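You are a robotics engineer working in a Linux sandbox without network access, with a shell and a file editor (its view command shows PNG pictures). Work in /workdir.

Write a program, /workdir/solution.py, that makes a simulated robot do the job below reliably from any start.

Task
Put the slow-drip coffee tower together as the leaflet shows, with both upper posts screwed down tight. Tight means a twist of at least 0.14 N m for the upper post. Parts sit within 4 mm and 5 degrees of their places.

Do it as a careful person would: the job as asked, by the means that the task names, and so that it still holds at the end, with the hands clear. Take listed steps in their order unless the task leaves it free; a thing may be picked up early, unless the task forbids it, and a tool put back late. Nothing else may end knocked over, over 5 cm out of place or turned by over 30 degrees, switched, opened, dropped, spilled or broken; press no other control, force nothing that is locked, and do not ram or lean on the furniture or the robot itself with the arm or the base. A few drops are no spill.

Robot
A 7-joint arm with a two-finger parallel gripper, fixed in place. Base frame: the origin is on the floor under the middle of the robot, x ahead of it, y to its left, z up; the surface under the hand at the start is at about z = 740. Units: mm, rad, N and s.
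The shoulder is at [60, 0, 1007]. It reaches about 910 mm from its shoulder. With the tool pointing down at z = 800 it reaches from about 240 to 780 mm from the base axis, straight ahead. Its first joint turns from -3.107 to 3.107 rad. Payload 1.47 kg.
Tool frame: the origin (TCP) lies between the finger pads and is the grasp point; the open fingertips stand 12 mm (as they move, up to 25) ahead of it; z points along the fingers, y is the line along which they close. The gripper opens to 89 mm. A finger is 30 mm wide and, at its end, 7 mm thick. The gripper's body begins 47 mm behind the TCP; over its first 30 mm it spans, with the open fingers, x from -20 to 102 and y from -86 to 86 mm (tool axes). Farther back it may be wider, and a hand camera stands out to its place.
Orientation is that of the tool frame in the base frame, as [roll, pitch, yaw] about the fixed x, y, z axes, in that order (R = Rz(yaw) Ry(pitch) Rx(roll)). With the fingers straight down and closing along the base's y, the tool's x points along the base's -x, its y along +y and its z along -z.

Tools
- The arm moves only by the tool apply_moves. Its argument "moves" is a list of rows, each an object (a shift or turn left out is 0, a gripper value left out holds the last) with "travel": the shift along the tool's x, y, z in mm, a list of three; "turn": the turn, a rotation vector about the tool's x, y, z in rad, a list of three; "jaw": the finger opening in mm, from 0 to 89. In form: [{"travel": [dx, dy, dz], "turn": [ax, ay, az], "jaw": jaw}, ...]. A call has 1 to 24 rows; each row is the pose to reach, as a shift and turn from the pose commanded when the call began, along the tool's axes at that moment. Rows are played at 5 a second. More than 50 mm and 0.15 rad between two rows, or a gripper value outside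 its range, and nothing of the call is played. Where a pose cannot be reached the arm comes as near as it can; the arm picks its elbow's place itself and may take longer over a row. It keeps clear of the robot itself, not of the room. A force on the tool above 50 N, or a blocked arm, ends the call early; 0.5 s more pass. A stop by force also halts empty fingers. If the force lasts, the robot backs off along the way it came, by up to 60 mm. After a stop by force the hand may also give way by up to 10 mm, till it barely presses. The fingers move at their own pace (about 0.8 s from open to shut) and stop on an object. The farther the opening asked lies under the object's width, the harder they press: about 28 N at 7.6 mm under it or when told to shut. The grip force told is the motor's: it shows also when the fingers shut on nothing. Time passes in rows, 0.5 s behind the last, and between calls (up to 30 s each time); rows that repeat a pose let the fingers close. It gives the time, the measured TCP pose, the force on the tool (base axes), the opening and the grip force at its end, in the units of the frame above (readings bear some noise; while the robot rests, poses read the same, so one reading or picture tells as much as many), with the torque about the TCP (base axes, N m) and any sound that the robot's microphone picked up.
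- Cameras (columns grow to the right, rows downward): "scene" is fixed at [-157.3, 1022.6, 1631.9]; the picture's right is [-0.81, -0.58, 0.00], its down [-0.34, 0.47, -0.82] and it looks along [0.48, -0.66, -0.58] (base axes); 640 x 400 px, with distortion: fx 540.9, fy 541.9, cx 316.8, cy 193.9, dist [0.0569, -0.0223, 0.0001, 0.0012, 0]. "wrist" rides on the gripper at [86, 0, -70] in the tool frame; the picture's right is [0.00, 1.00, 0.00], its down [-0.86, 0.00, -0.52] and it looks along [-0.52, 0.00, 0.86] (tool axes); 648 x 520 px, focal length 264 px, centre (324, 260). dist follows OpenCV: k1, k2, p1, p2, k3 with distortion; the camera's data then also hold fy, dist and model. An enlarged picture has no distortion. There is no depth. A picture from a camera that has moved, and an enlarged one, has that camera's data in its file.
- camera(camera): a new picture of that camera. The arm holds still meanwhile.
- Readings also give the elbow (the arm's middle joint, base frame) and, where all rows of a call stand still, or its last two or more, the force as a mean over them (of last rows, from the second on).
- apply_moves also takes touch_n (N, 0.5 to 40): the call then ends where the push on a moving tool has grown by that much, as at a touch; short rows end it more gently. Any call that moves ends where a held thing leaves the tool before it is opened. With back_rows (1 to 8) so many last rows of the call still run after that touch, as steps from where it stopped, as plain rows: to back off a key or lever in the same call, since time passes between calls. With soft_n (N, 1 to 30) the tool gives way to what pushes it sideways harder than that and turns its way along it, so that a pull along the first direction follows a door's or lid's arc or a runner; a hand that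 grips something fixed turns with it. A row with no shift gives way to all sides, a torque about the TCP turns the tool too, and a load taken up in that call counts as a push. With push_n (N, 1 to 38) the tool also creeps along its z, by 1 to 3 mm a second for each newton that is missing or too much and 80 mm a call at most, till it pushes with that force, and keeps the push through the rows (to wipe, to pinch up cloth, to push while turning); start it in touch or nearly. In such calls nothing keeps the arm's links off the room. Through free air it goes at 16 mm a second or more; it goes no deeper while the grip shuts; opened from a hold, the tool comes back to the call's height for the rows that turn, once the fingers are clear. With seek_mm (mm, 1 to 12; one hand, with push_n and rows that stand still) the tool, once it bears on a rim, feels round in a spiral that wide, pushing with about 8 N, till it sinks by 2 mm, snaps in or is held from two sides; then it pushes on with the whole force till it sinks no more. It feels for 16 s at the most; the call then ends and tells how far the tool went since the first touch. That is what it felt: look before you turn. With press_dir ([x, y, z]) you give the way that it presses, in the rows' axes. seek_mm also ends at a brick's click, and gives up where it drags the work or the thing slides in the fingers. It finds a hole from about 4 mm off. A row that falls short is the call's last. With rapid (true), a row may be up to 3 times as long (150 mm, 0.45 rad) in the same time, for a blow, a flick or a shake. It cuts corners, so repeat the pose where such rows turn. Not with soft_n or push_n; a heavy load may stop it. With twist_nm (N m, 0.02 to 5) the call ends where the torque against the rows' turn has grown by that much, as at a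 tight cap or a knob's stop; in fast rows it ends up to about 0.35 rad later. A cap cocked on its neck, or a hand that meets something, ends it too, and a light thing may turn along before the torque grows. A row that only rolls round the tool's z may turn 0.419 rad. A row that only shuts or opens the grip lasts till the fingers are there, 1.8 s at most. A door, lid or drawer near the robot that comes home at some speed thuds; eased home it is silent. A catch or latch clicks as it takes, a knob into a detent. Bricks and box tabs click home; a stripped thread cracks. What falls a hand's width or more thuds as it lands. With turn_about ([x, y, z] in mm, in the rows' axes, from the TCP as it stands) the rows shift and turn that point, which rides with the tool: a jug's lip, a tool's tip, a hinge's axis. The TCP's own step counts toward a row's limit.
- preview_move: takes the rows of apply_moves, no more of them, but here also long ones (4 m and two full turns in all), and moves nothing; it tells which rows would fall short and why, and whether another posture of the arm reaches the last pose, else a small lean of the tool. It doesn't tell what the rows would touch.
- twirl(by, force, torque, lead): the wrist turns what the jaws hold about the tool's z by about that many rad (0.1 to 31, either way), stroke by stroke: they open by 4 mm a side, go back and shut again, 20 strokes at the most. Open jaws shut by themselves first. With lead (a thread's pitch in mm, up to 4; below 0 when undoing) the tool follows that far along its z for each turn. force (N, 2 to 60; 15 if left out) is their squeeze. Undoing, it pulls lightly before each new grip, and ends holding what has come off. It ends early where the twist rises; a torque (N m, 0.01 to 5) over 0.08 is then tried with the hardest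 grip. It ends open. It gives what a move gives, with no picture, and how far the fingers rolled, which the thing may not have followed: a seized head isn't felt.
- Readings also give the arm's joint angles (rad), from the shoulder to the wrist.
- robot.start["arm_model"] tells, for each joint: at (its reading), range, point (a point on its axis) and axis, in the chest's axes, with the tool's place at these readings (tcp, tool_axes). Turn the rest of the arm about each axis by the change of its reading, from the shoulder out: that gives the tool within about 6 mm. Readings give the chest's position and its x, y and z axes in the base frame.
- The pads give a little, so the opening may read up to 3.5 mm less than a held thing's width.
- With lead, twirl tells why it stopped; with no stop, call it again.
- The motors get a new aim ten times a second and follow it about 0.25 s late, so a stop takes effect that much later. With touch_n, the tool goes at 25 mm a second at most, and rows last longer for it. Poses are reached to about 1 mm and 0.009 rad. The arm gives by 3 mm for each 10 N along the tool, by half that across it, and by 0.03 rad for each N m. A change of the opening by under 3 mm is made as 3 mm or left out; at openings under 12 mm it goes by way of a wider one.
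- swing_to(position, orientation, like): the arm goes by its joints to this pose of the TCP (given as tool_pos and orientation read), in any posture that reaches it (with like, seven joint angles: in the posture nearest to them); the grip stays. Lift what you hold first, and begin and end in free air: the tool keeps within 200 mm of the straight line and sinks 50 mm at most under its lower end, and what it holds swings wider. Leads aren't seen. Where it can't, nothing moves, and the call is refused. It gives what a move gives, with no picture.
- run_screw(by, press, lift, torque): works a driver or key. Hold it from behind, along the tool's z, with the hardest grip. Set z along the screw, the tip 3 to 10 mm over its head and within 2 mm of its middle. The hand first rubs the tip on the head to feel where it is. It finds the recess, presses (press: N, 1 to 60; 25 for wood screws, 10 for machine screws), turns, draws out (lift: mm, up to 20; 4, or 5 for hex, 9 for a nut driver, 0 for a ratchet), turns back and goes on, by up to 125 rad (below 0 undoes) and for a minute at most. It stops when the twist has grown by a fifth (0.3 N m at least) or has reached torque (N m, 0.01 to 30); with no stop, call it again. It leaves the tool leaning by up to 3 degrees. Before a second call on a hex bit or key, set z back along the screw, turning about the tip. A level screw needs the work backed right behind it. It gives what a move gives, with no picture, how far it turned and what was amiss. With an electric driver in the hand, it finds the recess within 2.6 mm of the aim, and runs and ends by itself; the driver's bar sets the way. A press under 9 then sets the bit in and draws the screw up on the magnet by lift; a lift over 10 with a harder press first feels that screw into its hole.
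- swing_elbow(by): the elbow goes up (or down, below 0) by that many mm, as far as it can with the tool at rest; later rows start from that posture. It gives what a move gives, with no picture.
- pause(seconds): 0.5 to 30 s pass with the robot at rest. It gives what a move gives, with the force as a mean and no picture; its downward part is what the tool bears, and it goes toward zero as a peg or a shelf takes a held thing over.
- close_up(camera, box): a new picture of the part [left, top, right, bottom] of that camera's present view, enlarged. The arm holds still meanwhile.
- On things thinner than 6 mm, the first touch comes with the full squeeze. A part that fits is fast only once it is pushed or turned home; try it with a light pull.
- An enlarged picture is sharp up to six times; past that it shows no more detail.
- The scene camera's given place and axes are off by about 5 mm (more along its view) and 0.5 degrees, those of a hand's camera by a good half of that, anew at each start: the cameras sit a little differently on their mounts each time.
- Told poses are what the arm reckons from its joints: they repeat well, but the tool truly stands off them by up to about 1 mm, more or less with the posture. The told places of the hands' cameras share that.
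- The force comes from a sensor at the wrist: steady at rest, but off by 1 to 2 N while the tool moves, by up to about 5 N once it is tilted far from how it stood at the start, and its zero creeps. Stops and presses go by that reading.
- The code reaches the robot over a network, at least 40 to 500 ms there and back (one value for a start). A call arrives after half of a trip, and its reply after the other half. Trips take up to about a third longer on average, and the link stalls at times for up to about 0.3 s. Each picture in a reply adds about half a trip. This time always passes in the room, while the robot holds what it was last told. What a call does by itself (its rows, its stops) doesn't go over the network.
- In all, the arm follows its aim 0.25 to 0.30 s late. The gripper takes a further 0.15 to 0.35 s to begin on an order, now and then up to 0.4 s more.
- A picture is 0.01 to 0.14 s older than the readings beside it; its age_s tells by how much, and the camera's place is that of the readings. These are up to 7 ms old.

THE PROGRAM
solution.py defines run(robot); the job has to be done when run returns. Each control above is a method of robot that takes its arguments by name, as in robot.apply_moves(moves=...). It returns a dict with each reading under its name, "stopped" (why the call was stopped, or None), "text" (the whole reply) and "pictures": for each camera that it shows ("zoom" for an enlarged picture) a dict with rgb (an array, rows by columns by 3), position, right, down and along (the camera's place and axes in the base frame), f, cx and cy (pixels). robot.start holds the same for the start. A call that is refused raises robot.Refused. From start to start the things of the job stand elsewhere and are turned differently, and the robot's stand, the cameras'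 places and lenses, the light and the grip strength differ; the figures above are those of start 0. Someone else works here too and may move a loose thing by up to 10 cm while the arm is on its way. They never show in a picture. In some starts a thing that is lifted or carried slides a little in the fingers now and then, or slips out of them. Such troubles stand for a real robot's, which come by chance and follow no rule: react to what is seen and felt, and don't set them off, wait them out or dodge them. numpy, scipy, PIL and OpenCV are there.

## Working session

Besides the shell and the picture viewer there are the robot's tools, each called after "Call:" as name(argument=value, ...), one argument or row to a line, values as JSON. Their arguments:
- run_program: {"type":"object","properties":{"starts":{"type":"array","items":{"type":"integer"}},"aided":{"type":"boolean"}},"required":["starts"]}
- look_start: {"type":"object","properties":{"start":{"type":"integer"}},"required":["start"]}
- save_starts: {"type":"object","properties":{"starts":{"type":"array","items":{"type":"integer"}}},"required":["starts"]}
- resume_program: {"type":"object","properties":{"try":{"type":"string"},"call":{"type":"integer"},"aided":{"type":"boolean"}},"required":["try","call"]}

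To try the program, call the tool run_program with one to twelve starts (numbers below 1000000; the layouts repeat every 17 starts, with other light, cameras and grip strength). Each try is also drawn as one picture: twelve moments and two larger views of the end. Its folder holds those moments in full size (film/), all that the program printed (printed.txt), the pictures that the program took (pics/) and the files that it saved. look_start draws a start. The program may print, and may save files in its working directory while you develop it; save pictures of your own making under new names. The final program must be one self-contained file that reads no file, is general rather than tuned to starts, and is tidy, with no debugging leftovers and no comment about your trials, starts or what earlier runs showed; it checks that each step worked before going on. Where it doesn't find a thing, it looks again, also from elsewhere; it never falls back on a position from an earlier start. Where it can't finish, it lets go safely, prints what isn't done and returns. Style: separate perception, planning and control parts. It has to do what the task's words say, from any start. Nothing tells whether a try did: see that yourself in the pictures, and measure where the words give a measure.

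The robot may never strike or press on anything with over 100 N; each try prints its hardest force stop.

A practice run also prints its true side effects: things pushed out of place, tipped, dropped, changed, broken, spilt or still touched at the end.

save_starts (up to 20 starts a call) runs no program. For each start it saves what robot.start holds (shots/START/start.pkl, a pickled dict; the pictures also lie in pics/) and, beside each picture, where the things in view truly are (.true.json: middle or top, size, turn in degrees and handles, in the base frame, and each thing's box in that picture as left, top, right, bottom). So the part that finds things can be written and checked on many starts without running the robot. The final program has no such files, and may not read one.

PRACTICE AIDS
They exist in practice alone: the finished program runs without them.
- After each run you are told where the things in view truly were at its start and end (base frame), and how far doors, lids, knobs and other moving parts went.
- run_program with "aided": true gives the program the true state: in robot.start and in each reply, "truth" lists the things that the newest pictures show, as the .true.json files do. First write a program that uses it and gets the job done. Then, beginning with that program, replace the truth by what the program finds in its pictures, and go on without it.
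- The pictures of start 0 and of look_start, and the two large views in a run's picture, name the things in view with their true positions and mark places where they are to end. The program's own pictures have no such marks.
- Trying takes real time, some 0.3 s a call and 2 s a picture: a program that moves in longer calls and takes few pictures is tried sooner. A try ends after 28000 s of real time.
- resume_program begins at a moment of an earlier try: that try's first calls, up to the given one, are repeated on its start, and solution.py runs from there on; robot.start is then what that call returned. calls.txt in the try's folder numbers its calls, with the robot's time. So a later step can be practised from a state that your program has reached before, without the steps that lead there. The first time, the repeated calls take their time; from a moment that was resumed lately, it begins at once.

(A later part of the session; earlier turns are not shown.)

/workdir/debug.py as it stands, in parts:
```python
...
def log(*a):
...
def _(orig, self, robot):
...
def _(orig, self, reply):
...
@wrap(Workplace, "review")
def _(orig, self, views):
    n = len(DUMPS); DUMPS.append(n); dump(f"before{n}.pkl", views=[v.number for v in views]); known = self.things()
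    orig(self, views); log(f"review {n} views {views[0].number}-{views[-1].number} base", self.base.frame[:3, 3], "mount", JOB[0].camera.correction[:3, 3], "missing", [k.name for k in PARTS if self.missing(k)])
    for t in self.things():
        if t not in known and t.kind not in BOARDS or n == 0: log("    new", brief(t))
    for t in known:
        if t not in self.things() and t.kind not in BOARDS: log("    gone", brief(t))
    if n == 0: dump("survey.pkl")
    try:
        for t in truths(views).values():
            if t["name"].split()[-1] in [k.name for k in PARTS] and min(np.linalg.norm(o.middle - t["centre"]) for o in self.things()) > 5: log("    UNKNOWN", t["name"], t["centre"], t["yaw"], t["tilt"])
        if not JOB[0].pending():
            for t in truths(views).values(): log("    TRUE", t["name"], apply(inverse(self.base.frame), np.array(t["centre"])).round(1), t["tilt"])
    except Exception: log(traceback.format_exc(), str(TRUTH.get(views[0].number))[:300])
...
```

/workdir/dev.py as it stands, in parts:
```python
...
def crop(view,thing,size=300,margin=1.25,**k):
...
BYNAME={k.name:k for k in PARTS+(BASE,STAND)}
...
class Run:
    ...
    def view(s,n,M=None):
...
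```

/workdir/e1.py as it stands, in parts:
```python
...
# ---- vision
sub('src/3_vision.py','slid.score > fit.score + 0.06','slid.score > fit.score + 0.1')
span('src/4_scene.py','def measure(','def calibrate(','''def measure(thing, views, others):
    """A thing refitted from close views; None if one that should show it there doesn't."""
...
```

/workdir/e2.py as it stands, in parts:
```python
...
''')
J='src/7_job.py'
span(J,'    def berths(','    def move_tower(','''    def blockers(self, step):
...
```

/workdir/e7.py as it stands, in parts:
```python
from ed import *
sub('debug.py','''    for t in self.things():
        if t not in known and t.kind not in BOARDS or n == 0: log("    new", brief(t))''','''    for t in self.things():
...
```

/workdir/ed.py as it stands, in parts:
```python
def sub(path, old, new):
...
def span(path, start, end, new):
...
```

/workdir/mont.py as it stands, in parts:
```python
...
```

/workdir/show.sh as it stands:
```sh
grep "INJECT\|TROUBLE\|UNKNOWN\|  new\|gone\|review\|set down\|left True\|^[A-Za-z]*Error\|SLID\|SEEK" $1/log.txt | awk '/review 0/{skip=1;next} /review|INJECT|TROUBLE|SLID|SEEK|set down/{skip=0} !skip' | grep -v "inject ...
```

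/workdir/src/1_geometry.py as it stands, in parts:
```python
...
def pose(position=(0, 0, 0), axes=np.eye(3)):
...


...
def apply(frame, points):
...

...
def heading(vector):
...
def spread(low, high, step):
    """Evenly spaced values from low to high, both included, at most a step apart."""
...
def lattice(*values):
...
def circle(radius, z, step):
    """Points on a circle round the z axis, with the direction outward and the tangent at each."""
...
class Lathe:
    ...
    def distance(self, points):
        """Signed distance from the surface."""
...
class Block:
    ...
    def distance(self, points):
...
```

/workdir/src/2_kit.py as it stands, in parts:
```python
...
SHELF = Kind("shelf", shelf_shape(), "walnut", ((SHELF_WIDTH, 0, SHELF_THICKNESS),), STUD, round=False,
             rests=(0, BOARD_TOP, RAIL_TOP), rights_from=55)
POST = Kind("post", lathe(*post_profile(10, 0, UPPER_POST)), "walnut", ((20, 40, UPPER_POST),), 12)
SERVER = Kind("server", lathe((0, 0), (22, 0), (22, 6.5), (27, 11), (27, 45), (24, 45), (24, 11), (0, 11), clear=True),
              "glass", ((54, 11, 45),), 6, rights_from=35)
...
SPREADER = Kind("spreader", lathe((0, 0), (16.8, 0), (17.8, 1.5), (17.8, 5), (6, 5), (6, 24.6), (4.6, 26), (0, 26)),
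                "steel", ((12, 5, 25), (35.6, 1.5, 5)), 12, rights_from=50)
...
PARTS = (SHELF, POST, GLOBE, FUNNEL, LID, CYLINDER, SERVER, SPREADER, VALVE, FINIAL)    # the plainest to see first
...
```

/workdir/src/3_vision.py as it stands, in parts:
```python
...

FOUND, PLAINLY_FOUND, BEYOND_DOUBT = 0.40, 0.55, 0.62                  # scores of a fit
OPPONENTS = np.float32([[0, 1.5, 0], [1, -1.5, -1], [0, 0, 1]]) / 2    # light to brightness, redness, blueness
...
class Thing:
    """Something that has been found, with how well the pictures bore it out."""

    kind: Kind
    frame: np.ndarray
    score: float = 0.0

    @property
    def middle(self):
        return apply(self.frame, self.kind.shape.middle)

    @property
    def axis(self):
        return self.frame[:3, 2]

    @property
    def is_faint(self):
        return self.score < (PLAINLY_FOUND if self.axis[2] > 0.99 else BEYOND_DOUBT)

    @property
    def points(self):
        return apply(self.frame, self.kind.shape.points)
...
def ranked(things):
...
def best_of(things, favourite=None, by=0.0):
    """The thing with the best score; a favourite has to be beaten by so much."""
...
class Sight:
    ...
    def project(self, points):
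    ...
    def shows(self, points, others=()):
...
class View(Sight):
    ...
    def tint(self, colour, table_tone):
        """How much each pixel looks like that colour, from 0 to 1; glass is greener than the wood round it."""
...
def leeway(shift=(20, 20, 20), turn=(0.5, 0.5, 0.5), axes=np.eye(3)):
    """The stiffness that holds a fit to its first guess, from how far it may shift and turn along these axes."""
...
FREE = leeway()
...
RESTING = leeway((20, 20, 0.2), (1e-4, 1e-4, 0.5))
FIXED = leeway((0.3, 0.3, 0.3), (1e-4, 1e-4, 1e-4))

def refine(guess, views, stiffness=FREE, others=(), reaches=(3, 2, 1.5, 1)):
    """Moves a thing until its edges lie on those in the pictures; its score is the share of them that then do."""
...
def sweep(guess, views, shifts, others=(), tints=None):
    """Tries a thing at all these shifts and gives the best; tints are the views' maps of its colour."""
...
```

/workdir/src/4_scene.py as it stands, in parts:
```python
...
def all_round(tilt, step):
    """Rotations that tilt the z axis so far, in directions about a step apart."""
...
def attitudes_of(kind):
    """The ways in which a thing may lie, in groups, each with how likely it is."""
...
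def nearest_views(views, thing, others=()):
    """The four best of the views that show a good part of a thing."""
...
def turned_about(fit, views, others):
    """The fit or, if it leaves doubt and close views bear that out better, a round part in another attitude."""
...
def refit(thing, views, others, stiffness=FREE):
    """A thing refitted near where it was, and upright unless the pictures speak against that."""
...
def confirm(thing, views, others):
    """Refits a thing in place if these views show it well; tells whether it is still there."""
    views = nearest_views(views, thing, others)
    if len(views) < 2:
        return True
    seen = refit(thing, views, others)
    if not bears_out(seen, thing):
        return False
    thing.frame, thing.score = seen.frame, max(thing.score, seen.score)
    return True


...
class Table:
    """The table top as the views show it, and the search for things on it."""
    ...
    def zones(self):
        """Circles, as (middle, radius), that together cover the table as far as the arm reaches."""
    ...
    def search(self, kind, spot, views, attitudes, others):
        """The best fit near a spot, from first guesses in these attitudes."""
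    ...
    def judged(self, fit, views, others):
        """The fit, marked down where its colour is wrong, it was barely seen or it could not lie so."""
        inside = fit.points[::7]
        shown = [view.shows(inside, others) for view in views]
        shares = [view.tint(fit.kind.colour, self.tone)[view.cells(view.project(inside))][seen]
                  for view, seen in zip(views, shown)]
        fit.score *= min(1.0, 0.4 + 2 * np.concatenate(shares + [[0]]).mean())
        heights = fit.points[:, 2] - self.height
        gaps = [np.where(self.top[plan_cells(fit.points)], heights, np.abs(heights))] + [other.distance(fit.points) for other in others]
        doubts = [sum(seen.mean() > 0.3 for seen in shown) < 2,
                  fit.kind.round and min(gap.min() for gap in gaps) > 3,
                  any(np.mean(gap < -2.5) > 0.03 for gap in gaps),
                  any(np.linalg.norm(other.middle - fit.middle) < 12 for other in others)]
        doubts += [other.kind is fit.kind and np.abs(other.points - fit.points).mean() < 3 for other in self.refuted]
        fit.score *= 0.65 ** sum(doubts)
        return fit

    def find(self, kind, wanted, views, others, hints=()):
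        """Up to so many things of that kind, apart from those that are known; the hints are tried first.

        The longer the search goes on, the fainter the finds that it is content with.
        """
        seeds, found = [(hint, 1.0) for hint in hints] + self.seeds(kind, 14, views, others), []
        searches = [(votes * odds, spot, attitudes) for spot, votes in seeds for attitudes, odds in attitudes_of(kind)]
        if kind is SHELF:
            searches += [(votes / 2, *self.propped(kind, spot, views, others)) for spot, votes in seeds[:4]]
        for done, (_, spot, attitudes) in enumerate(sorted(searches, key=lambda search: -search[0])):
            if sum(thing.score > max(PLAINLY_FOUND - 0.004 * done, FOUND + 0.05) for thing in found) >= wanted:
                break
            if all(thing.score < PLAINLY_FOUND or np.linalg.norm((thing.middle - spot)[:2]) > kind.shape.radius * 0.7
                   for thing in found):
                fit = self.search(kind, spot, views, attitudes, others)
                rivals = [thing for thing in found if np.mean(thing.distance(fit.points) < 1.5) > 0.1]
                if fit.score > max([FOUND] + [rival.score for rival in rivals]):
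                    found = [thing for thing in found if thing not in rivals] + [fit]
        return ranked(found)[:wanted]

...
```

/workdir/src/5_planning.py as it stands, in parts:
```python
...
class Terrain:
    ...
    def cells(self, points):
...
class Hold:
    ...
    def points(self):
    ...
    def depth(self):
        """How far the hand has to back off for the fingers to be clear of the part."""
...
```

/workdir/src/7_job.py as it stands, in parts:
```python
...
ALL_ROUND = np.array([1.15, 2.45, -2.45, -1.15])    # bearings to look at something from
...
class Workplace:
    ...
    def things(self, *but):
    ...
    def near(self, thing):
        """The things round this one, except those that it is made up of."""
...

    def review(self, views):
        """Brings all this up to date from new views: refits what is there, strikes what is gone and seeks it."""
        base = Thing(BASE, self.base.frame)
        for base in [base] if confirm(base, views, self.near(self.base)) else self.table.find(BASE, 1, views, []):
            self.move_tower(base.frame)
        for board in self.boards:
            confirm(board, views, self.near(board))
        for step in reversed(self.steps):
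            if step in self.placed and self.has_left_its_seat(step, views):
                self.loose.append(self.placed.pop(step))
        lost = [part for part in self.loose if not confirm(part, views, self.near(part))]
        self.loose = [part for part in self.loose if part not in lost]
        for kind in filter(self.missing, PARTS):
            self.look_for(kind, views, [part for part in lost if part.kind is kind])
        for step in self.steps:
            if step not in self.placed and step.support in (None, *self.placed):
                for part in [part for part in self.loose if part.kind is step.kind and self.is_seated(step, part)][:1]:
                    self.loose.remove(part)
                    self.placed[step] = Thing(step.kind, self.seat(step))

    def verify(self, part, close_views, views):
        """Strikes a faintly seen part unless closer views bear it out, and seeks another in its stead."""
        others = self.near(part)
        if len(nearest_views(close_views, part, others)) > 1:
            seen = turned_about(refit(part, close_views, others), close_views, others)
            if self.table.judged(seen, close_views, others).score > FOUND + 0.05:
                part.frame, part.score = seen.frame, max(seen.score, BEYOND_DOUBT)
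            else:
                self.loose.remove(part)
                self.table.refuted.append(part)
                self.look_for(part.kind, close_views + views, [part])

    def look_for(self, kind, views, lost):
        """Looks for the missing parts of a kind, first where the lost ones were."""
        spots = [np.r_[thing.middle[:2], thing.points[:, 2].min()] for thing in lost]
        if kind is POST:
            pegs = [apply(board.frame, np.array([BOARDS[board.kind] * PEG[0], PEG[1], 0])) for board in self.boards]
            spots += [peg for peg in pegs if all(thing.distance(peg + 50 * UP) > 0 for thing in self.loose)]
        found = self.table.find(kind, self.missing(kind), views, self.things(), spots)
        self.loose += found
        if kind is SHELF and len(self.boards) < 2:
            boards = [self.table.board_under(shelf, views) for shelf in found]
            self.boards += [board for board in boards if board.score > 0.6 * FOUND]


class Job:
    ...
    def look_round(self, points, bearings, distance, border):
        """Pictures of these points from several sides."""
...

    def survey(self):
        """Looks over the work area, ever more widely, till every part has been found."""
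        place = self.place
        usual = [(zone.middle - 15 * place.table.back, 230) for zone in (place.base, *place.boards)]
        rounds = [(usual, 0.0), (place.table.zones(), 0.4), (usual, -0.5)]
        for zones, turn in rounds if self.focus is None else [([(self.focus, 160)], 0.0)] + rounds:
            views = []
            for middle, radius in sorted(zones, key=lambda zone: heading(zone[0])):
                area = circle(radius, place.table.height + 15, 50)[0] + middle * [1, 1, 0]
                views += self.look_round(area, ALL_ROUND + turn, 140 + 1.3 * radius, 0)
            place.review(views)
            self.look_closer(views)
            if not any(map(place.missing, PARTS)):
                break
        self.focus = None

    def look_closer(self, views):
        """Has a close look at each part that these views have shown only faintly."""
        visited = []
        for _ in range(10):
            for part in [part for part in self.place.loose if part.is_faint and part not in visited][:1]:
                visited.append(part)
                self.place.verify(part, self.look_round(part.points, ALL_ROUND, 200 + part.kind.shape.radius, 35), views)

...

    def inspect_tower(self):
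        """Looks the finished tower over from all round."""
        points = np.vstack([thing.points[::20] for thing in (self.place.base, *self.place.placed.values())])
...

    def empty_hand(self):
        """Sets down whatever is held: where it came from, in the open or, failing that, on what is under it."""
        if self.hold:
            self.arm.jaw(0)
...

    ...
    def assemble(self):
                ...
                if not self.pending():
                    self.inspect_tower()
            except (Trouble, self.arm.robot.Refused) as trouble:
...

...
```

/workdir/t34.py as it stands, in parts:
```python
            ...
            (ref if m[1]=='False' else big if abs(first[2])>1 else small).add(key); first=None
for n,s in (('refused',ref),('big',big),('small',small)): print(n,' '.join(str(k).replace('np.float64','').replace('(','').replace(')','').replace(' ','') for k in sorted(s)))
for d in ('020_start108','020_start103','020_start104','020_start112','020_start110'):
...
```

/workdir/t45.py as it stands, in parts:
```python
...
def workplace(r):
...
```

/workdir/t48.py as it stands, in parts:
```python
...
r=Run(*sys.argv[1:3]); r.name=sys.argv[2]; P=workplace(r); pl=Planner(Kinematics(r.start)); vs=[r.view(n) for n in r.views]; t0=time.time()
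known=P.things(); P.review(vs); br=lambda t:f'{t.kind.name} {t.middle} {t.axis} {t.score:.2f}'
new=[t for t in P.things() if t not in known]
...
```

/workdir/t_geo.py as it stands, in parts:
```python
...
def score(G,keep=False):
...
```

View /workdir/tmp/a.png

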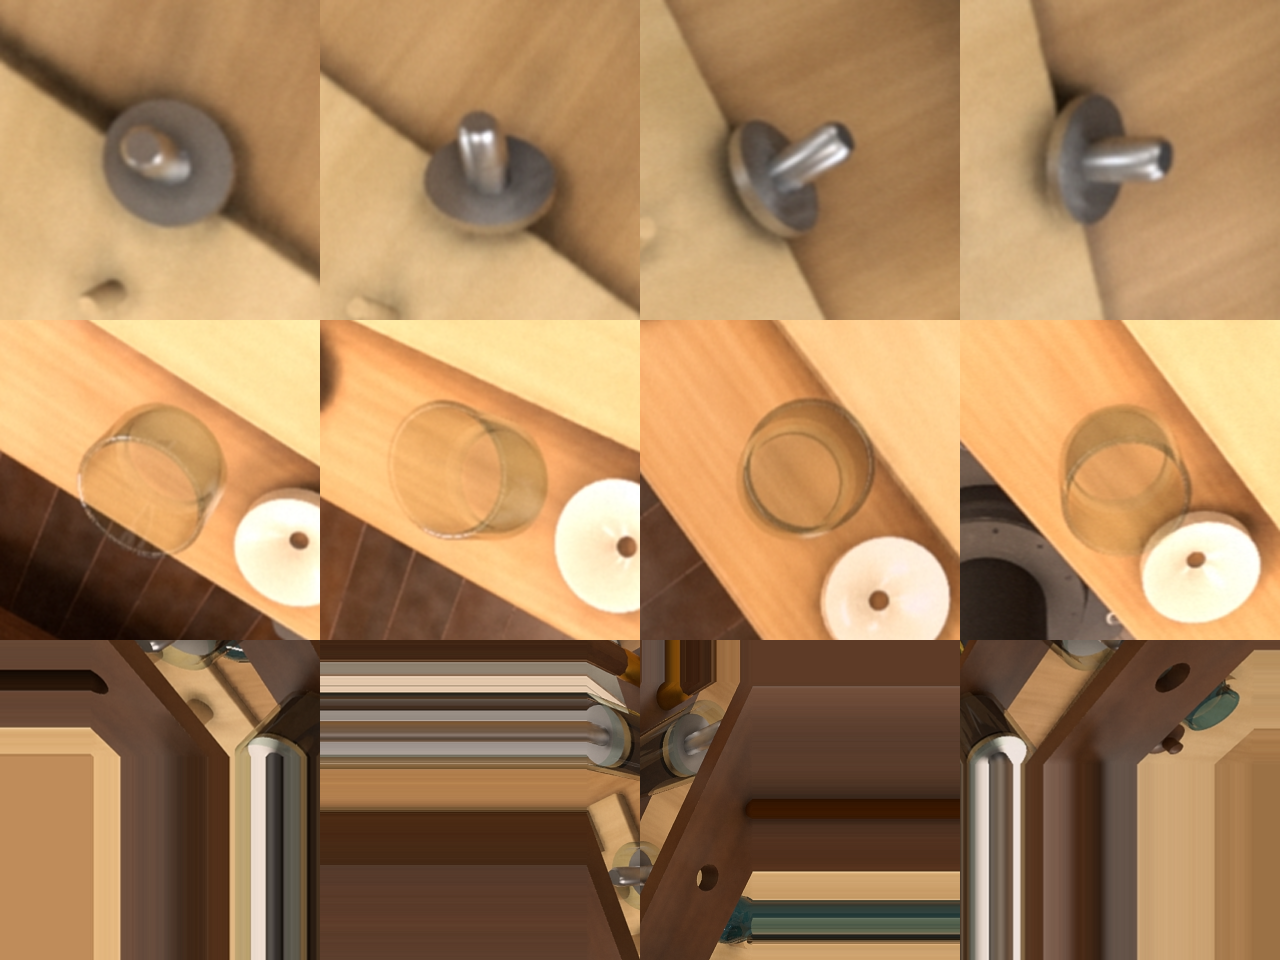

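```bash
cd /workdir && cat > t52.py <<'E'
from t45 import *
# t52.py run dump kind x,y,z [views] : why a part is not accepted
r=Run(*sys.argv[1:3]); r.name=sys.argv[2]; P=workplace(r); K=BYNAME[sys.argv[3]]; p=np.array(eval(sys.argv[4]),float)
vs=[r.view(n) for n in (eval(sys.argv[5]) if len(sys.argv)>5 else r.views)]; T=P.table
P.loose=[t for t in P.loose if not (t.kind is K and (t.score==0 or np.linalg.norm(t.middle-p)<20))]
oth=[o for o in P.things() if o.distance(p)<150]
seeds=T.seeds(K,14,vs,P.things()); print('seeds',[(i,round(np.linalg.norm((s-p)[:2])),round(float(v),2)) for i,(s,v) in enumerate(seeds) if np.linalg.norm((s-p)[:2])<30],'top',[round(float(v),2) for s,v in seeds[:4]])
g=Thing(K,pose(p-K.shape.middle)); nv=nearest_views(vs,g,oth); f=turned_about(refit(g,nv,oth),nv,oth); print(f.middle,f.axis,round(f.score,2))
inside=f.points[::7]; print('shown',[round(v.shows(inside,oth).mean(),2) for v in nv],'tint',[round(float(v.tint(K.colour,T.tone)[v.cells(v.project(inside))].mean()),2) for v in nv])
for v in nv: print(np.percentile((v.tones-T.tone)[v.cells(v.project(inside))],[20,50,80],0).T.round(2).tolist().__repr__()[:0],np.percentile((v.tones-T.tone)[v.cells(v.project(inside))],[20,50,80],0).T.ravel())
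print('gaps',round(f.points[:,2].min()-T.height,1),[(o.kind.name,round(o.distance(f.points).min(),1),round(np.mean(o.distance(f.points)<-2.5),2)) for o in oth if o.distance(f.points).min()<5]); print('judged',round(T.judged(f,nv,oth).score,2),T.tone)
E
python3 t52.py 024_start208 before5 spreader 760,68,759 "range(119,123)" | sed 's/np.float64//g'; python3 t52.py 024_start209 before2 server 43,496,762| sed 's/np.float64//g'; python3 t52.py 024_start209 before3 server 43,496,762| sed 's/np.float64//g'; grep "new server" runs/024_start209/log.txt
```

```text
seeds [(0, 9, 0.41)] top [0.41]
[760.41  68.39 759.48] [ 0.36 -0.38  0.85] 0.51
shown [(1.0), (1.0), (1.0), (1.0)] tint [0.48, 0.52, 0.46, 0.78]
 [-0.73 -0.45 -0.22 -0.25 -0.22 -0.08  0.12  0.28  0.29]
 [-0.56 -0.33 -0.07 -0.25 -0.11 -0.03  0.07  0.2   0.28]
 [-0.64 -0.43 -0.19 -0.22 -0.11 -0.07  0.1   0.2   0.27]
 [-0.45 -0.36 -0.32 -0.23 -0.19 -0.12  0.15  0.23  0.25]
gaps -0.4 [('board', (0.8), (0.0))]
judged 0.51 [ 5.24  0.31 -0.32]
seeds [(0, 2, 0.62)] top [0.62, 0.49, 0.46, 0.36]
[ 42.98 497.63 761.98] [-0. -0.  1.] 0.55
shown [(1.0), (1.0), (1.0), (1.0)] tint [0.1, 0.12, 0.16, 0.05]
 [-0.16 -0.07  0.01 -0.05 -0.    0.03 -0.06 -0.03  0.01]
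 [-0.14 -0.06  0.01 -0.03  0.01  0.04 -0.07 -0.05 -0.01]
 [-0.39 -0.27 -0.15  0.04  0.07  0.1  -0.1  -0.07 -0.05]
 [-0.22 -0.16 -0.07  0.    0.04  0.07 -0.1  -0.07 -0.04]
gaps -0.9 []
judged 0.34 [ 5.26  0.41 -0.39]
seeds [(0, 2, 0.57)] top [0.57, 0.44, 0.43, 0.41]
[ 42.46 497.57 762.06] [-0. -0.  1.] 0.51
shown [(1.0), (0.99), (1.0), (1.0)] tint [0.06, 0.09, 0.0, 0.13]
 [-0.15 -0.02  0.08 -0.12 -0.05  0.01 -0.04 -0.01  0.14]
 [-0.1  -0.04  0.07 -0.05 -0.01  0.02 -0.05 -0.03  0.01]
 [-0.23 -0.09 -0.03  0.04  0.06  0.09 -0.08 -0.06 -0.04]
 [-0.28 -0.21 -0.14  0.    0.05  0.07 -0.1  -0.07 -0.05]
gaps -0.8 []
judged 0.28 [ 5.26  0.41 -0.39]
[155 259 c70]     new server [432.6 200.4 772.7] tilt 0.0 score 0.52
[155 259 c70]     new server [ 12.6 503.1 762.8] tilt 0.0 score 0.42
```

```bash
cd /workdir && cat > t50.py <<'E'
from t45 import *
r=Run('024_start208','before4'); r.name='before4'; P=workplace(r); P.review([r.view(n) for n in r.views])
p=[t for t in P.loose if t.kind is SPREADER and t.middle[0]>700][0]; vs=[r.view(n) for n in range(119,123)]; oth=P.near(p)
f=refit(p,vs,oth); print(f.middle,f.axis,f.score); f=turned_about(f,vs,oth); print(f.middle,f.axis,f.score,[round(refine(f,[v],FIXED,oth,(1,)).score,2) for v in vs],[round(refine(f,[v],leeway((2,2,2),(1e-4,)*3),oth,(3,2,1)).score,2) for v in vs],[round(v.depth(f.middle)) for v in vs]); print(P.table.judged(f,vs,oth).score)
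for n in range(119,123): print(r.shots[n]['q'])
cv2.imwrite('tmp/a.png',np.hstack([crop(v,f,320,1.3) for v in vs]))
E
python3 t50.py
```

```text
Traceback (most recent call last):
  File "/workdir/t50.py", line 3, in <module>
    p=[t for t in P.loose if t.kind is SPREADER and t.middle[0]>700][0]; vs=[r.view(n) for n in range(119,123)]; oth=P.near(p)
                                                                             ~~~~~~^^^
  File "/workdir/dev.py", line 34, in view
    p=dict(s.shots[n]); p['rgb']=cv2.imread(s.files[n])[...,::-1]
           ~~~~~~~^^^
IndexError: list index out of range
```

View /workdir/tmp/a.png

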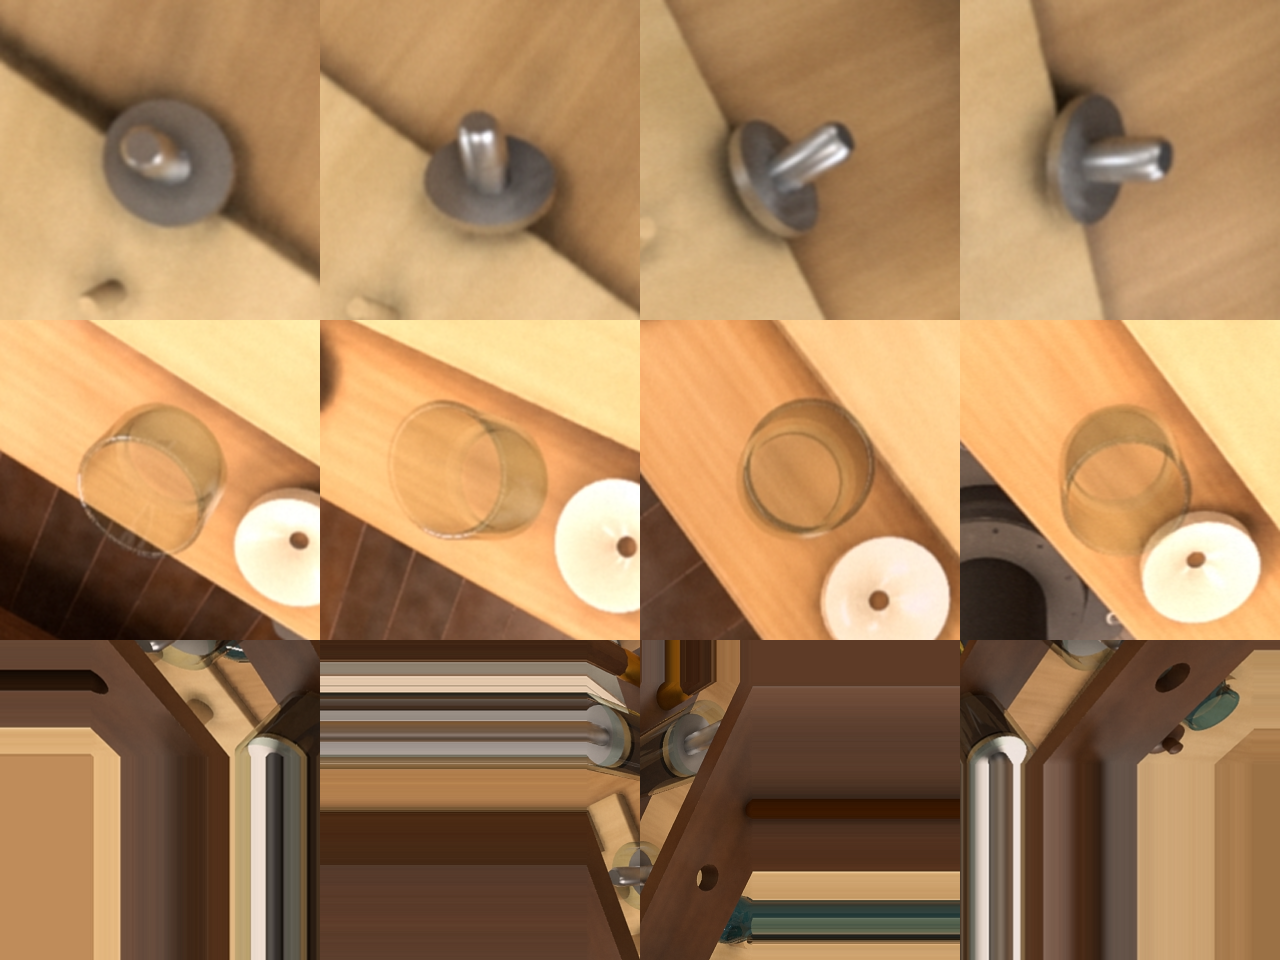

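```bash
cd /workdir && rm tmp/a.png; sed -i "s/^p=\[t for/r=Run('024_start208'); p=[t for/" t50.py && python3 t50.py | sed 's/np.float64//g'
```

```text
[760.62  67.43 758.79] [ 0.39 -0.4   0.83] 0.42255852718803016
[760.62  67.43 758.79] [ 0.39 -0.4   0.83] 0.42255852718803016 [0.58, 0.37, 0.53, 0.51] [0.66, 0.59, 0.58, 0.73] [192, 199, 196, 189]
0.42255852718803016
[ 0.23  1.01  0.17  0.77 -0.3   1.52  0.13]
[ 0.39  0.44  0.    2.26  0.77 -0.32 -0.73]
[-0.28  0.44  0.15  2.3  -0.49 -0.29  0.45]
[-0.29  1.02  0.45  0.8  -0.2   1.49  0.06]
```

```bash
cd /workdir && cat > t53.py <<'E'
from t45 import *
orig=Table.judged
def judged(self,fit,views,others):
    inside=fit.points[::7]; sh=np.concatenate([v.tint('glass',self.tone)[v.cells(v.project(inside))][v.shows(inside,others)] for v in views]+[[0]]).mean()
    fit=orig(self,fit,views,others); fit.score/=min(1,.4+2*sh); fit.sh=sh; return fit
Table.judged=judged
import dev; dev.FOUND=0.2
for d in sys.argv[1:]:
    r=Run(d,'before0'); vs=[r.view(n) for n in r.views]; r=Run(d,'survey'); r.name='survey'; P=workplace(r); t0=time.time()
    true=[judged(P.table,refit(t,nearest_views(vs,t),P.near(t)),nearest_views(vs,t),P.near(t)) for t in P.loose if t.kind is SERVER]
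    seeds=P.table.seeds(SERVER,6,vs,P.things()); F=ranked([P.table.search(SERVER,s,vs,a,P.things()) for s,_ in seeds for a,_ in attitudes_of(SERVER)[:2]])[:3]
    print(d,'true',' '.join(f'{t.score:.2f}/{t.sh:.2f}' for t in true),'false',' '.join(f'{t.score:.2f}/{t.sh:.2f}' for t in F),f'{time.time()-t0:.0f}s',flush=True)
E
(python3 t53.py 024_start20{0,1,2,3,4,5} > tmp/o1 &  python3 t53.py 024_start2{06,07,08,09,10,11} > tmp/o2; wait); cat tmp/o1 tmp/o2
```

```text
024_start200 true 0.59/0.48 0.56/0.63 false 0.20/0.08 0.18/0.02 0.17/0.05 25s
024_start201 true 0.59/0.72 0.59/0.64 false 0.35/0.00 0.30/0.01 0.28/0.02 23s
024_start202 true 0.51/0.76 0.50/0.63 false 0.24/0.04 0.24/0.00 0.23/0.04 23s
024_start203 true 0.61/0.78 0.56/0.50 false 0.35/0.04 0.21/0.01 0.19/0.17 23s
024_start204 true 0.58/0.52 0.56/0.56 false 0.25/0.02 0.25/0.08 0.25/0.08 24s
024_start205 true 0.64/0.30 0.60/0.74 false 0.32/0.04 0.28/0.05 0.26/0.06 24s
024_start206 true 0.60/0.77 0.57/0.82 false 0.32/0.05 0.31/0.05 0.31/0.00 22s
024_start207 true 0.54/0.60 0.53/0.64 false 0.18/0.37 0.18/0.36 0.17/0.06 23s
024_start208 true 0.48/0.27 0.44/0.59 false 0.19/0.00 0.16/0.02 0.16/0.03 23s
024_start209 true 0.52/0.54 0.51/0.18 false 0.25/0.07 0.23/0.05 0.17/0.04 24s
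024_start210 true 0.62/0.85 0.60/0.74 false 0.24/0.03 0.18/0.03 0.17/0.01 23s
024_start211 true 0.57/0.61 0.56/0.61 false 0.36/0.61 0.25/0.07 0.21/0.00 26s
```

```bash
cd /workdir && cat > t54.py <<'E'
from t45 import *
for d in sys.argv[1:]:
    r=Run(d,'before0'); vs=[r.view(n) for n in r.views]; r=Run(d,'survey'); r.name='survey'; P=workplace(r); out=[]; S=[]
    for t in P.loose:
        o=P.near(t); nv=nearest_views(vs,t,o); f=refine(t,nv,FREE,o,(2,1)); g=[refine(f,[v],FIXED,o,(2,1)) for v in nv]
        S+=[np.linalg.norm(x.middle-f.middle) for x in g]
        if f.score<.6: out.append(f'{t.kind.name[:3]} {f.score:.2f}>{np.median([x.score for x in g]):.2f}')
    print(d,np.percentile(S,[50,90]),' '.join(out))
E
python3 t54.py 024_start20{0,2,7,8,9} 023_start130; python3 t25.py 320 024_start208:before0:277,785,763:45
```

```text
024_start200 [0.04 0.09] ser 0.59>0.58 ser 0.56>0.54 spr 0.56>0.54 val 0.60>0.55
024_start202 [0.05 0.09] cyl 0.58>0.56 cyl 0.50>0.48 ser 0.51>0.49 ser 0.50>0.49 spr 0.53>0.50
024_start207 [0.09 0.15] ser 0.54>0.54 ser 0.53>0.50
024_start208 [0.09 0.18] glo 0.59>0.63 cyl 0.56>0.56 cyl 0.55>0.56 ser 0.48>0.47 ser 0.44>0.44 spr 0.56>0.56 val 0.55>0.52
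024_start209 [0.07 0.14] cyl 0.58>0.58 cyl 0.59>0.61 ser 0.52>0.52 ser 0.52>0.53 spr 0.46>0.43 val 0.58>0.56
023_start130 [0.08 0.17] cyl 0.51>0.50 ser 0.55>0.55 ser 0.51>0.51 spr 0.60>0.57 val 0.59>0.55
```

View /workdir/tmp/a.png

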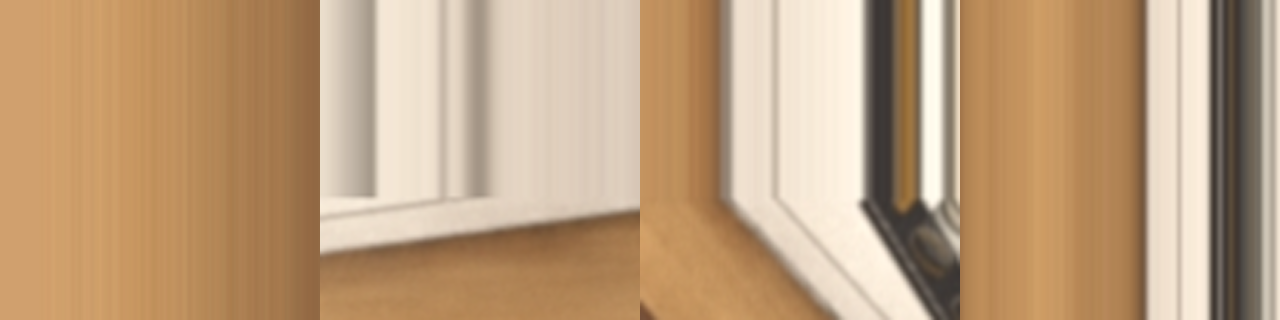

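```bash
cd /workdir && cat > tmp/e.py <<'E'
from ed import *
sub('src/3_vision.py','FOUND, PLAINLY_FOUND, BEYOND_DOUBT = 0.40, 0.55, 0.62                  #','GLIMPSED, FOUND, PLAINLY_FOUND, BEYOND_DOUBT = 0.28, 0.40, 0.55, 0.62   #')
sub('src/3_vision.py','''FIXED = leeway''','''NEARLY_FIXED = leeway((1.5, 1.5, 1.5), (1e-4, 1e-4, 1e-4))
FIXED = leeway''')
sub('src/4_scene.py','min(1.0, 0.4 + 2 * np','min(1.0, (0.85 if fit.kind.colour == "glass" else 0.4) + 2 * np')
sub('src/4_scene.py','thing.frame, thing.score = seen.frame, max(thing.score, seen.score)','thing.frame = seen.frame')
sub('src/4_scene.py','views, others, hints=()):','views, others, hints=(), least=FOUND):')
sub('src/4_scene.py','max([FOUND] + [rival','max([least] + [rival')
sub('src/4_scene.py','''        The longer the search goes on, the fainter the finds that it is content with.
''','''        The longer the search goes on, the fainter the finds that it is content with, down to the least score.
''')
sub('src/7_job.py','''    def review(self, views):''','''    def perches(self):
        """Spots on the tower on which a fallen part may have come to lie."""
        spots = []
        for step, part in self.placed.items():
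            top = part.kind.shape.points[:, 2].max()
            if part.kind is SHELF:
                spots += [*apply(part.frame, lattice(spread(-110, 110, 22), (-11, 11), [top]))]
            elif not any(later.support is step for later in self.placed):
                spots += [*apply(part.frame, lattice([0], [0], spread(max(0, top - 30), top - 5, 15)))]
        return spots[::-1]

    def review(self, views, hints=(), least=FOUND):''')
sub('src/7_job.py','''            self.look_for(kind, views, [part for part in lost if part.kind is kind])''',
'''            self.look_for(kind, views, [part.footing for part in lost if part.kind is kind] + [*hints], least)''')
span('src/7_job.py','    def verify(self','        if kind is POST:\n            pegs','''    def verify(self, part, close_views, views):
        """Strikes a faintly seen part unless closer views bear it out, and seeks another in its stead."""
        others = self.near(part)
        seen, close_views = part, nearest_views(close_views, part, others)
        if len(close_views) > 1:
            seen = turned_about(refit(part, close_views, others), close_views, others)
            singly = [refine(seen, [view], NEARLY_FIXED, others, (3, 2, 1)).score for view in close_views]
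            seen = self.table.judged(Thing(seen.kind, seen.frame, max(seen.score, np.median(singly))), close_views, others)
        if seen.score > FOUND + 0.05 * (seen is not part):
            part.frame, part.score = seen.frame, BEYOND_DOUBT
        else:
            self.loose.remove(part)
            self.table.refuted.append(part)
            self.look_for(part.kind, close_views + views, [part.footing], FOUND)

    def look_for(self, kind, views, spots, least):
        """Looks for the missing parts of a kind, first at these spots."""
''')
sub('src/7_job.py','views, self.things(), spots)','views, self.things(), spots, least)')
sub('src/3_vision.py','''    @property
    def is_faint''','''    @property
    def footing(self):
        """The spot under the middle, as high as the lowest point."""
        return np.r_[self.middle[:2], self.points[:, 2].min()]

    @property
    def is_faint''')
span('src/7_job.py','    def survey(self','    def look_closer','''    def look_over(self, zones, turn=0.0):
        """Pictures of these circles on the table from all round."""
        views = []
        for middle, radius in sorted(zones, key=lambda zone: heading(zone[0])):
            area = circle(radius, self.place.table.height + 15, 50)[0] + middle * [1, 1, 0]
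            views += self.look_round(area, ALL_ROUND + turn, 140 + 1.3 * radius, 0)
        return views

    def look_at_tower(self):
        points = np.vstack([thing.points[::20] for thing in (self.place.base, *self.place.placed.values())])
        return self.look_round(points, (1.0, 2.0, np.pi, -2.0, -1.0), 330, 20)

    def rounds(self):
        """Ever wider sets of views, each with the spots to search first in it and the least score for a find."""
        place = self.place
        usual = [(zone.middle - 15 * place.table.back, 230) for zone in (place.base, *place.boards)]
        if self.focus is not None:
            yield self.look_over([(self.focus, 160)]), (), FOUND
        yield self.look_over(usual), (), FOUND
        if place.placed:
            yield self.look_at_tower(), place.perches(), FOUND
        yield self.look_over(place.table.zones(), 0.4), (), GLIMPSED
        yield self.look_over(usual, -0.5), (), GLIMPSED

    def survey(self):
        """Looks over the work area till every part has been found."""
        self.place.table.refuted.clear()
        for views, hints, least in self.rounds():
            self.place.review(views, hints, least)
            self.look_closer(views)
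            if not any(map(self.place.missing, PARTS)):
                break
        self.focus = None

''')
span('src/7_job.py','    def inspect_tower','    def empty_hand','')
sub('src/7_job.py','self.inspect_tower()','self.place.review(self.look_at_tower())')
sub('debug.py','''def _(orig, self, views):
    n = len''','''def _(orig, self, views, *more):
    n = len''')
sub('debug.py','orig(self, views); log(f"review','orig(self, views, *more); log(f"review')
sub('t48.py','P.review(vs);','P.review(vs,P.perches() if len(sys.argv)>3 else ());')
E
PYTHONPATH=. python3 tmp/e.py && python3 t48.py 024_start209 before2; python3 t48.py 024_start210 before7 p; cat > t50.py <<'E'
from t45 import *
import re
# redo all verifications in these runs
for d in sys.argv[1:]:
    E=Run(d)
    for l in open(E.d+'/log.txt'):
        m=re.search(r'review (\d+)',l)
        if m: n=m[1]
        m=re.search(r'verify (\[.*?\]) (\w+) \[(.*?)\] tilt (\S+).*-> (\S+)',l)
        if m:
            name='survey' if n=='0' else f'before{n}'; r=Run(d,name); r.name=name; P=workplace(r); K=BYNAME[m[2]]; p=np.array(m[3].split(),float); vs=[E.view(k) for k in eval(m[1])]
            old=[t for t in P.loose if t.kind is K and np.linalg.norm(t.middle-p)<60]; P.loose=[t for t in P.loose if t not in old]
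            if not K.round: continue
            g=best_of([sweep(Thing(K,pose(p-a@K.shape.middle,a)),vs,np.zeros((1,3))) for a in all_round(np.radians(float(m[4])),.2)]); P.loose.append(g); P.look_for=lambda *a:0
            S=[]; o=P.table.judged; P.table.judged=lambda *a:(S.append(o(*a)),S[-1])[1]; P.verify(g,vs,[])
            print(d[-3:],m[2],p,m[4],m[5],'now',S and round(S[0].score,2),flush=True)
E
python3 t50.py 024_start2{00,01,02,03,04,05,06,07,08,10,11}
```

```text
new server [ 42.99 497.6  762.63] [-0. -0.  1.] 0.57
gone server [ 12.82 502.27 761.52] [-0. -0.  1.] 0.00
missing [] 4s
direct server [ 42.99 497.6  762.63] [-0. -0.  1.] 0.57 1.8155849500268757 []
clear server [ 42.99 497.6  762.63] [-0. -0.  1.] 0.57 (np.float64(2.0121860609962523), 54, array([[ -0.07,   0.25,  -0.97],
       [ 43.32, 496.36, 786.94]]), array([[  0.  ,   0.  ,   1.  ],
       [675.  , 432.  , 740.34]]), array([ 0.22,  0.13, -0.97])) 89s
new valve [453.67 448.91 942.76] [ 0.03 -0.05  1.  ] 0.50
missing [] 15s
direct valve [129.55 465.16 757.41] [-0. -0.  1.] 0.69 3.08625099903029 []
direct valve [453.67 448.91 942.76] [ 0.03 -0.05  1.  ] 0.50 3.066306029556557 []
clear valve [129.55 465.16 757.41] [-0. -0.  1.] 0.69 (np.float64(3.085994197201887), 24.6, array([[  0.  ,   0.  ,  -1.  ],
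       [129.55, 465.16, 788.81]]), array([[ -0.  ,   0.  ,   1.  ],
       [298.07, 602.19, 750.87]]), array([ 0., -0., -1.])) 116s
200 spreader [  5.7 699.6 759.3] 31.7 0.81 now 0.82
201 server [297.7 209.1 769.1] 24.0 0.65 now 0.65
201 server [420.5 120.4 767.3] 90.3 0.62 now 0.62
201 cylinder [ 428.5 -248.   772.5] 90.2 0.68 now 0.44
201 valve [ 395.4 -277.4  762.8] 90.3 0.75 now 0.73
202 cylinder [184.9 682.5 774.5] 77.7 0.62 now 0.59
202 server [116.9 505.8 772.4] 0.0 0.62 now 0.57
202 server [408.6 189.1 768.4] 19.8 0.64 now 0.64
202 server [134.5 508.  772.2] 0.0 0.62 now 0.58
202 spreader [727.6 212.5 767.5] 17.6 0.80 now 0.8
203 server [462.3 109.3 769.1] 22.9 0.62 now 0.62
203 spreader [752.1  58.7 759.9] 32.4 0.80 now 0.79
203 valve [499.7 261.2 752.8] 89.8 0.74 now 0.75
203 lid [304.5 445.9 755.3] 5.6 0.68 now 0.81
204 globe [487.7 -93.6 767. ] 101.4 0.75 now 0.74
204 globe [483.8 178.8 774.1] 179.7 0.76 now 0.75
205 finial [713.4 143.2 754.9] 30.7 0.86 now 0.86
205 post [582.2 202.3 760.4] 90.1 0.74 now 0.3
205 valve [390.1 335.3 752.6] 93.1 0.73 now 0.77
206 cylinder [562.3  54.7 774.6] 179.7 0.62 now 0.66
206 cylinder [ 539.5 -144.7  772.7] 89.8 0.62 now 0.69
207 server [341.9 308.2 767.8] 17.1 0.63 now 0.63
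207 server [374.8 -60.1 769.9] 27.2 0.67 now 0.67
207 spreader [ 453.8 -183.2  761.1] 121.5 0.73 now 0.74
207 valve [588.   15.7 751.7] 66.1 0.69 now 0.66
208 server [135.1 383.4 762.6] 0.0 0.62 now 0.58
208 server [469.7 149.3 772.5] 0.0 0.62 now 0.57
208 spreader [277.1 784.6 762.8] 58.2 gone now 0.3
208 spreader [763.2  67.8 758.9] 27.7 0.62 now 0.79
208 spreader [760.7  66.7 758.3] 31.2 gone now 0.61
208 spreader [761.9  70.9 751.1] 144.3 gone now 0.75
208 spreader [231.4 826.3 763.7] 58.5 gone now 0.39
208 spreader [284.  780.8 759.9] 57.9 gone now 0.22
210 valve [666.7 149.8 767.6] 153.0 gone now 0.03
211 cylinder [ 420.4 -169.7  771.5] 90.8 0.67 now 0.67
211 server [291.5 319.1 767.5] 17.4 0.65 now 0.65
211 server [316.4 -57.3 769.2] 23.6 0.67 now 0.67
211 cylinder [497.7 640.9 775.3] 136.3 gone now 0.19
211 cylinder [196.7 273.7 760.3] 91.6 gone now 0.24
211 cylinder [ 639.9 -375.   761.9] 89.6 0.66 now 0.68
```

```bash
cd /workdir && for s in 200 201 202 203 204 205 206 207 211; do echo -n "== $s: "; bash show.sh runs/024_start$s | grep -v "verify\|gone" | sed 's/^\[[0-9]*\] //; s/a move was stopped.*/slip/; s/INJECT \([a-z]*\) \[.*, \([0-9]*\)\..*/DROP \1 \2/; s/new \([a-z]*\) \[.* \([0-9]*\)\.[0-9 ]*\] tilt \([0-9]*\).*/>\1 z\2 t\3/; s/SLID.*score/SLID/; s/set down \[.*/SET/; s/review.*missing/missing/; s/ \[[-0-9. ]*\].*//' | tr '\n' ';'; echo; done
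```

```text
== 200: DROP funnel 873;>funnel z770 t41;SET;DROP shelf 952;>shelf z761 t3;TROUBLE a shelf could not be lifted;DROP spreader 989;>spreader z753 t0;SEEK 10.0 to;SLID 0.78;
== 201: DROP server 855;>server z767 t90;TROUBLE slip;>funnel z759 t0;SEEK straight 10.0 2.1 2.3;SEEK 10.0 to;DROP funnel 853;>funnel z749 t0;DROP cylinder 947;>cylinder z772 t90;>valve z762 t90;SLID 0.78;TROUBLE a valve does not sit right;>valve z927 t0;DROP lid 862;>lid z753 t130;SET;>lid z764 t0;TROUBLE a lid is not where it was;>lid z764 t0;
== 202: DROP server 876;>server z772 t0;DROP funnel 875;>funnel z751 t6;DROP shelf 890;>shelf z754 t12;SLID 0.71;SLID 0.71;DROP spreader 878;>spreader z753 t0;TROUBLE slip;>spreader z767 t17;DROP shelf 984;>shelf z755 t2;SLID 0.77;DROP finial 841;>finial z765 t52;
== 203: TROUBLE slip;>shelf z762 t0;SEEK straight 10.0 12.2 -0.5;TROUBLE a valve is not where it was;>valve z752 t89;SLID 0.82;DROP lid 961;>lid z755 t5;
== 204: DROP shelf 919;>shelf z755 t1;SEEK straight 10.0 12.0 -0.8;DROP shelf 998;>shelf z755 t0;>globe z767 t101;SLID 0.79;DROP finial 1043;>finial z762 t0;DROP globe 1005;missing ['lid'];>globe z774 t179;UNKNOWN globe lid [467.0, 350.0, 764.0] -90.0 0;>lid z764 t0;SET;DROP lid 857;>lid z764 t0;
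== 205: DROP funnel 886;>funnel z759 t0;UNKNOWN drip valve [388.0, 336.0, 752.0] 167.0 90;DROP shelf 919;>shelf z757 t7;UNKNOWN drip valve [388.0, 336.0, 752.0] 167.0 90;DROP post 915;>post z760 t90;>lid z764 t0;UNKNOWN drip valve [389.0, 335.0, 752.0] 166.0 93;SLID 0.71;TROUBLE a valve is not where it was;>valve z752 t93;SLID 0.76;SET;DROP finial 1031;>finial z759 t89;
== 206: DROP server 867;>globe z765 t60;>server z763 t0;DROP shelf 995;>shelf z763 t0;DROP cylinder 977;>cylinder z774 t179;SET;TROUBLE a valve is not where it was;>globe z782 t74;>valve z763 t92;SLID 0.77;DROP globe 1019;>globe z777 t101;
== 207: DROP funnel 852;>funnel z759 t157;SET;SET;SLID 0.81;SLID 0.84;DROP spreader 888;>spreader z761 t121;SET;>spreader z763 t0;DROP shelf 868;>shelf z755 t0;>valve z751 t66;SLID 0.77;SLID 0.73;SLID 0.75;DROP finial 872;>finial z749 t89;DROP finial 922;>finial z762 t0;DROP lid 879;>lid z754 t0;
== 211: DROP shelf 907;missing ['shelf'];UNKNOWN tower shelf [436.0, 84.0, 795.0] -152.0 24;>shelf z795 t24;DROP cylinder 1011;missing ['cylinder'];UNKNOWN grounds cylinder [640.0, -376.0, 762.0] 95.0 90;>cylinder z775 t136;UNKNOWN grounds cylinder [640.0, -376.0, 762.0] 95.0 90;>cylinder z760 t91;>cylinder z761 t89;DROP spreader 890;>spreader z763 t0;SET;DROP globe 985;>globe z765 t60;
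```

```bash
cd /workdir && grep -B4 "shelf could not" runs/024_start200/log.txt | cut -c1-230; grep -B6 -A2 "SEEK" runs/024_start200/log.txt | cut -c1-230;  grep -B8 "does not sit" runs/024_start201/log.txt | cut -c1-200; grep -B6 -A4 "SEEK straight" runs/024_start201/log.txt | cut -c1-230
```

```text
[582 149 c283] STEP shelf 0
[582 149 c283]   take shelf [290.7 644.8 761.4] tilt 3.1 score 0.82 costs 1.7 1.9 0.7 foot [-0.    0.   25.62] ax [ 0.  0. -1.]
[601 150 c289]     measure shelf [75, 76] d [0.06 0.4  0.96] [ 0.2 -0.2  0.1] score 0.80
[607 150 c292]   NOTE: stopped in row 4: the held thing left the tool; the commanded pose is now the measured one [] [0.3, -0.2, -0.1] [291.5, 644.0, 800.1] 36.7
[611 150 c294] TROUBLE a shelf could not be lifted [292.3 643.5 825.2] 61.9
[1364 214 c586]     swing True [ 0.45 -0.01  0.53  1.99  0.01  1.16 -1.45] [ 0.98 -0.01  0.    1.99 -0.    1.16 -1.45]
[1369 214 c590]     measure stand [142, 143] d [-0.02  1.14  0.54] [ 0. -0. -0.] score 0.64
[1369 214 c591]     hand 144 d [ 0.46 -0.41  0.45] [ 0.   0.1 -0.1] score 0.69
[1374 215 c594]     hand 145 d [-0.22 -0.38 -0.21] [ 0.  -0.2 -0. ] score 0.70
[1380 215 c597]     lower from [ 0.29  0.33 28.2 ] to [ 0.69  0.23 20.2 ] calls 2 50.1
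[1384 215 c598]   NOTE: stopped in row 4: it sank and bears again, or is held from two sides; the commanded pose is now the measured one ['the tool went since the first touch: [-1.1, 0.2, -9.7]'] [0.5, -0.2, 0.7] [385.0, 468.8, 95
[1384 215 c598]     SEEK 10.0 to [-0.51  0.13 10.5 ] 50.1
[1392 216 c604]     measure stand [146, 147] d [ 0.07 -0.36  0.03] [ 0. -0. -0.] score 0.60
[1392 216 c605]     SLID 148 d [-0.46  0.35 -0.3 ] [ 0.  -3.3 -0.1] score 0.78
[1378 314 c602]     taken 23.1
[1378 314 c602]     carried 0 left 264 z 806 0s
[1388 315 c607]     measure shelf [154, 155] d [0.41 0.1  0.34] [-0.  -0.   0.1] score 0.84
[1388 315 c608]     hand 156 d [-0.34 -0.34 -0.38] [-0.   0.3 -0. ] score 0.70
[1401 316 c616]     SLID 157 d [-2.17  0.46  1.52] [-0.  -0.3  0. ] score 0.78
[1405 316 c620]     hand 158 d [ 0.13 -0.13  0.15] [ 0.  -0.1 -0. ] score 0.79
[1410 316 c622]     lower from [-0.1   0.31 23.2 ] to [-0.4   0.01 -3.1 ] calls 1 23.1
[1414 316 c625]     seated False d [-1.88  2.96 -0.02] [-0. -0.  0.] score 0.60
[1414 316 c625] TROUBLE a valve does not sit right [413.   10.3 945.7] 36.0
[445 196 c200]     taken 54.0
[447 196 c201]     carried 69 left 208 z 852 2s
[457 197 c210]     measure server [60, 61] d [ 0.9  -0.53 -0.99] [-0.  0. -0.] score 0.75
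[457 197 c211]     hand 62 d [ 1.66 -0.24 -0.51] [ 0.  -0.1 -0. ] score 0.81
[463 197 c216]     hand 63 d [-0.65 -0.17 -0.57] [0.  0.5 0. ] score 0.81
[468 197 c219]     lower from [ 0.26 -0.62 13.94] to [ 0.86 -0.12  2.14] calls 2 54.0
[472 197 c221]     SEEK straight 10.0 2.1 2.3
[472 197 c221]     lower from [ 0.86 -0.12  2.14] to [ 1.36 -0.22  2.34] calls 2 54.0
[489 197 c222]   NOTE: None ['the tool went since the first touch: [-0.2, 2.9, -0.3]'] [-2.2, -1.9, 7.6] [443.2, -37.3, 821.5] 54.0
[489 197 c222]     SEEK 10.0 to [0.56 2.68 1.54] 54.0
[493 197 c225]     seated True d [-1.46  2.56  0.08] [ 0.  0. -0.] score 0.75
```

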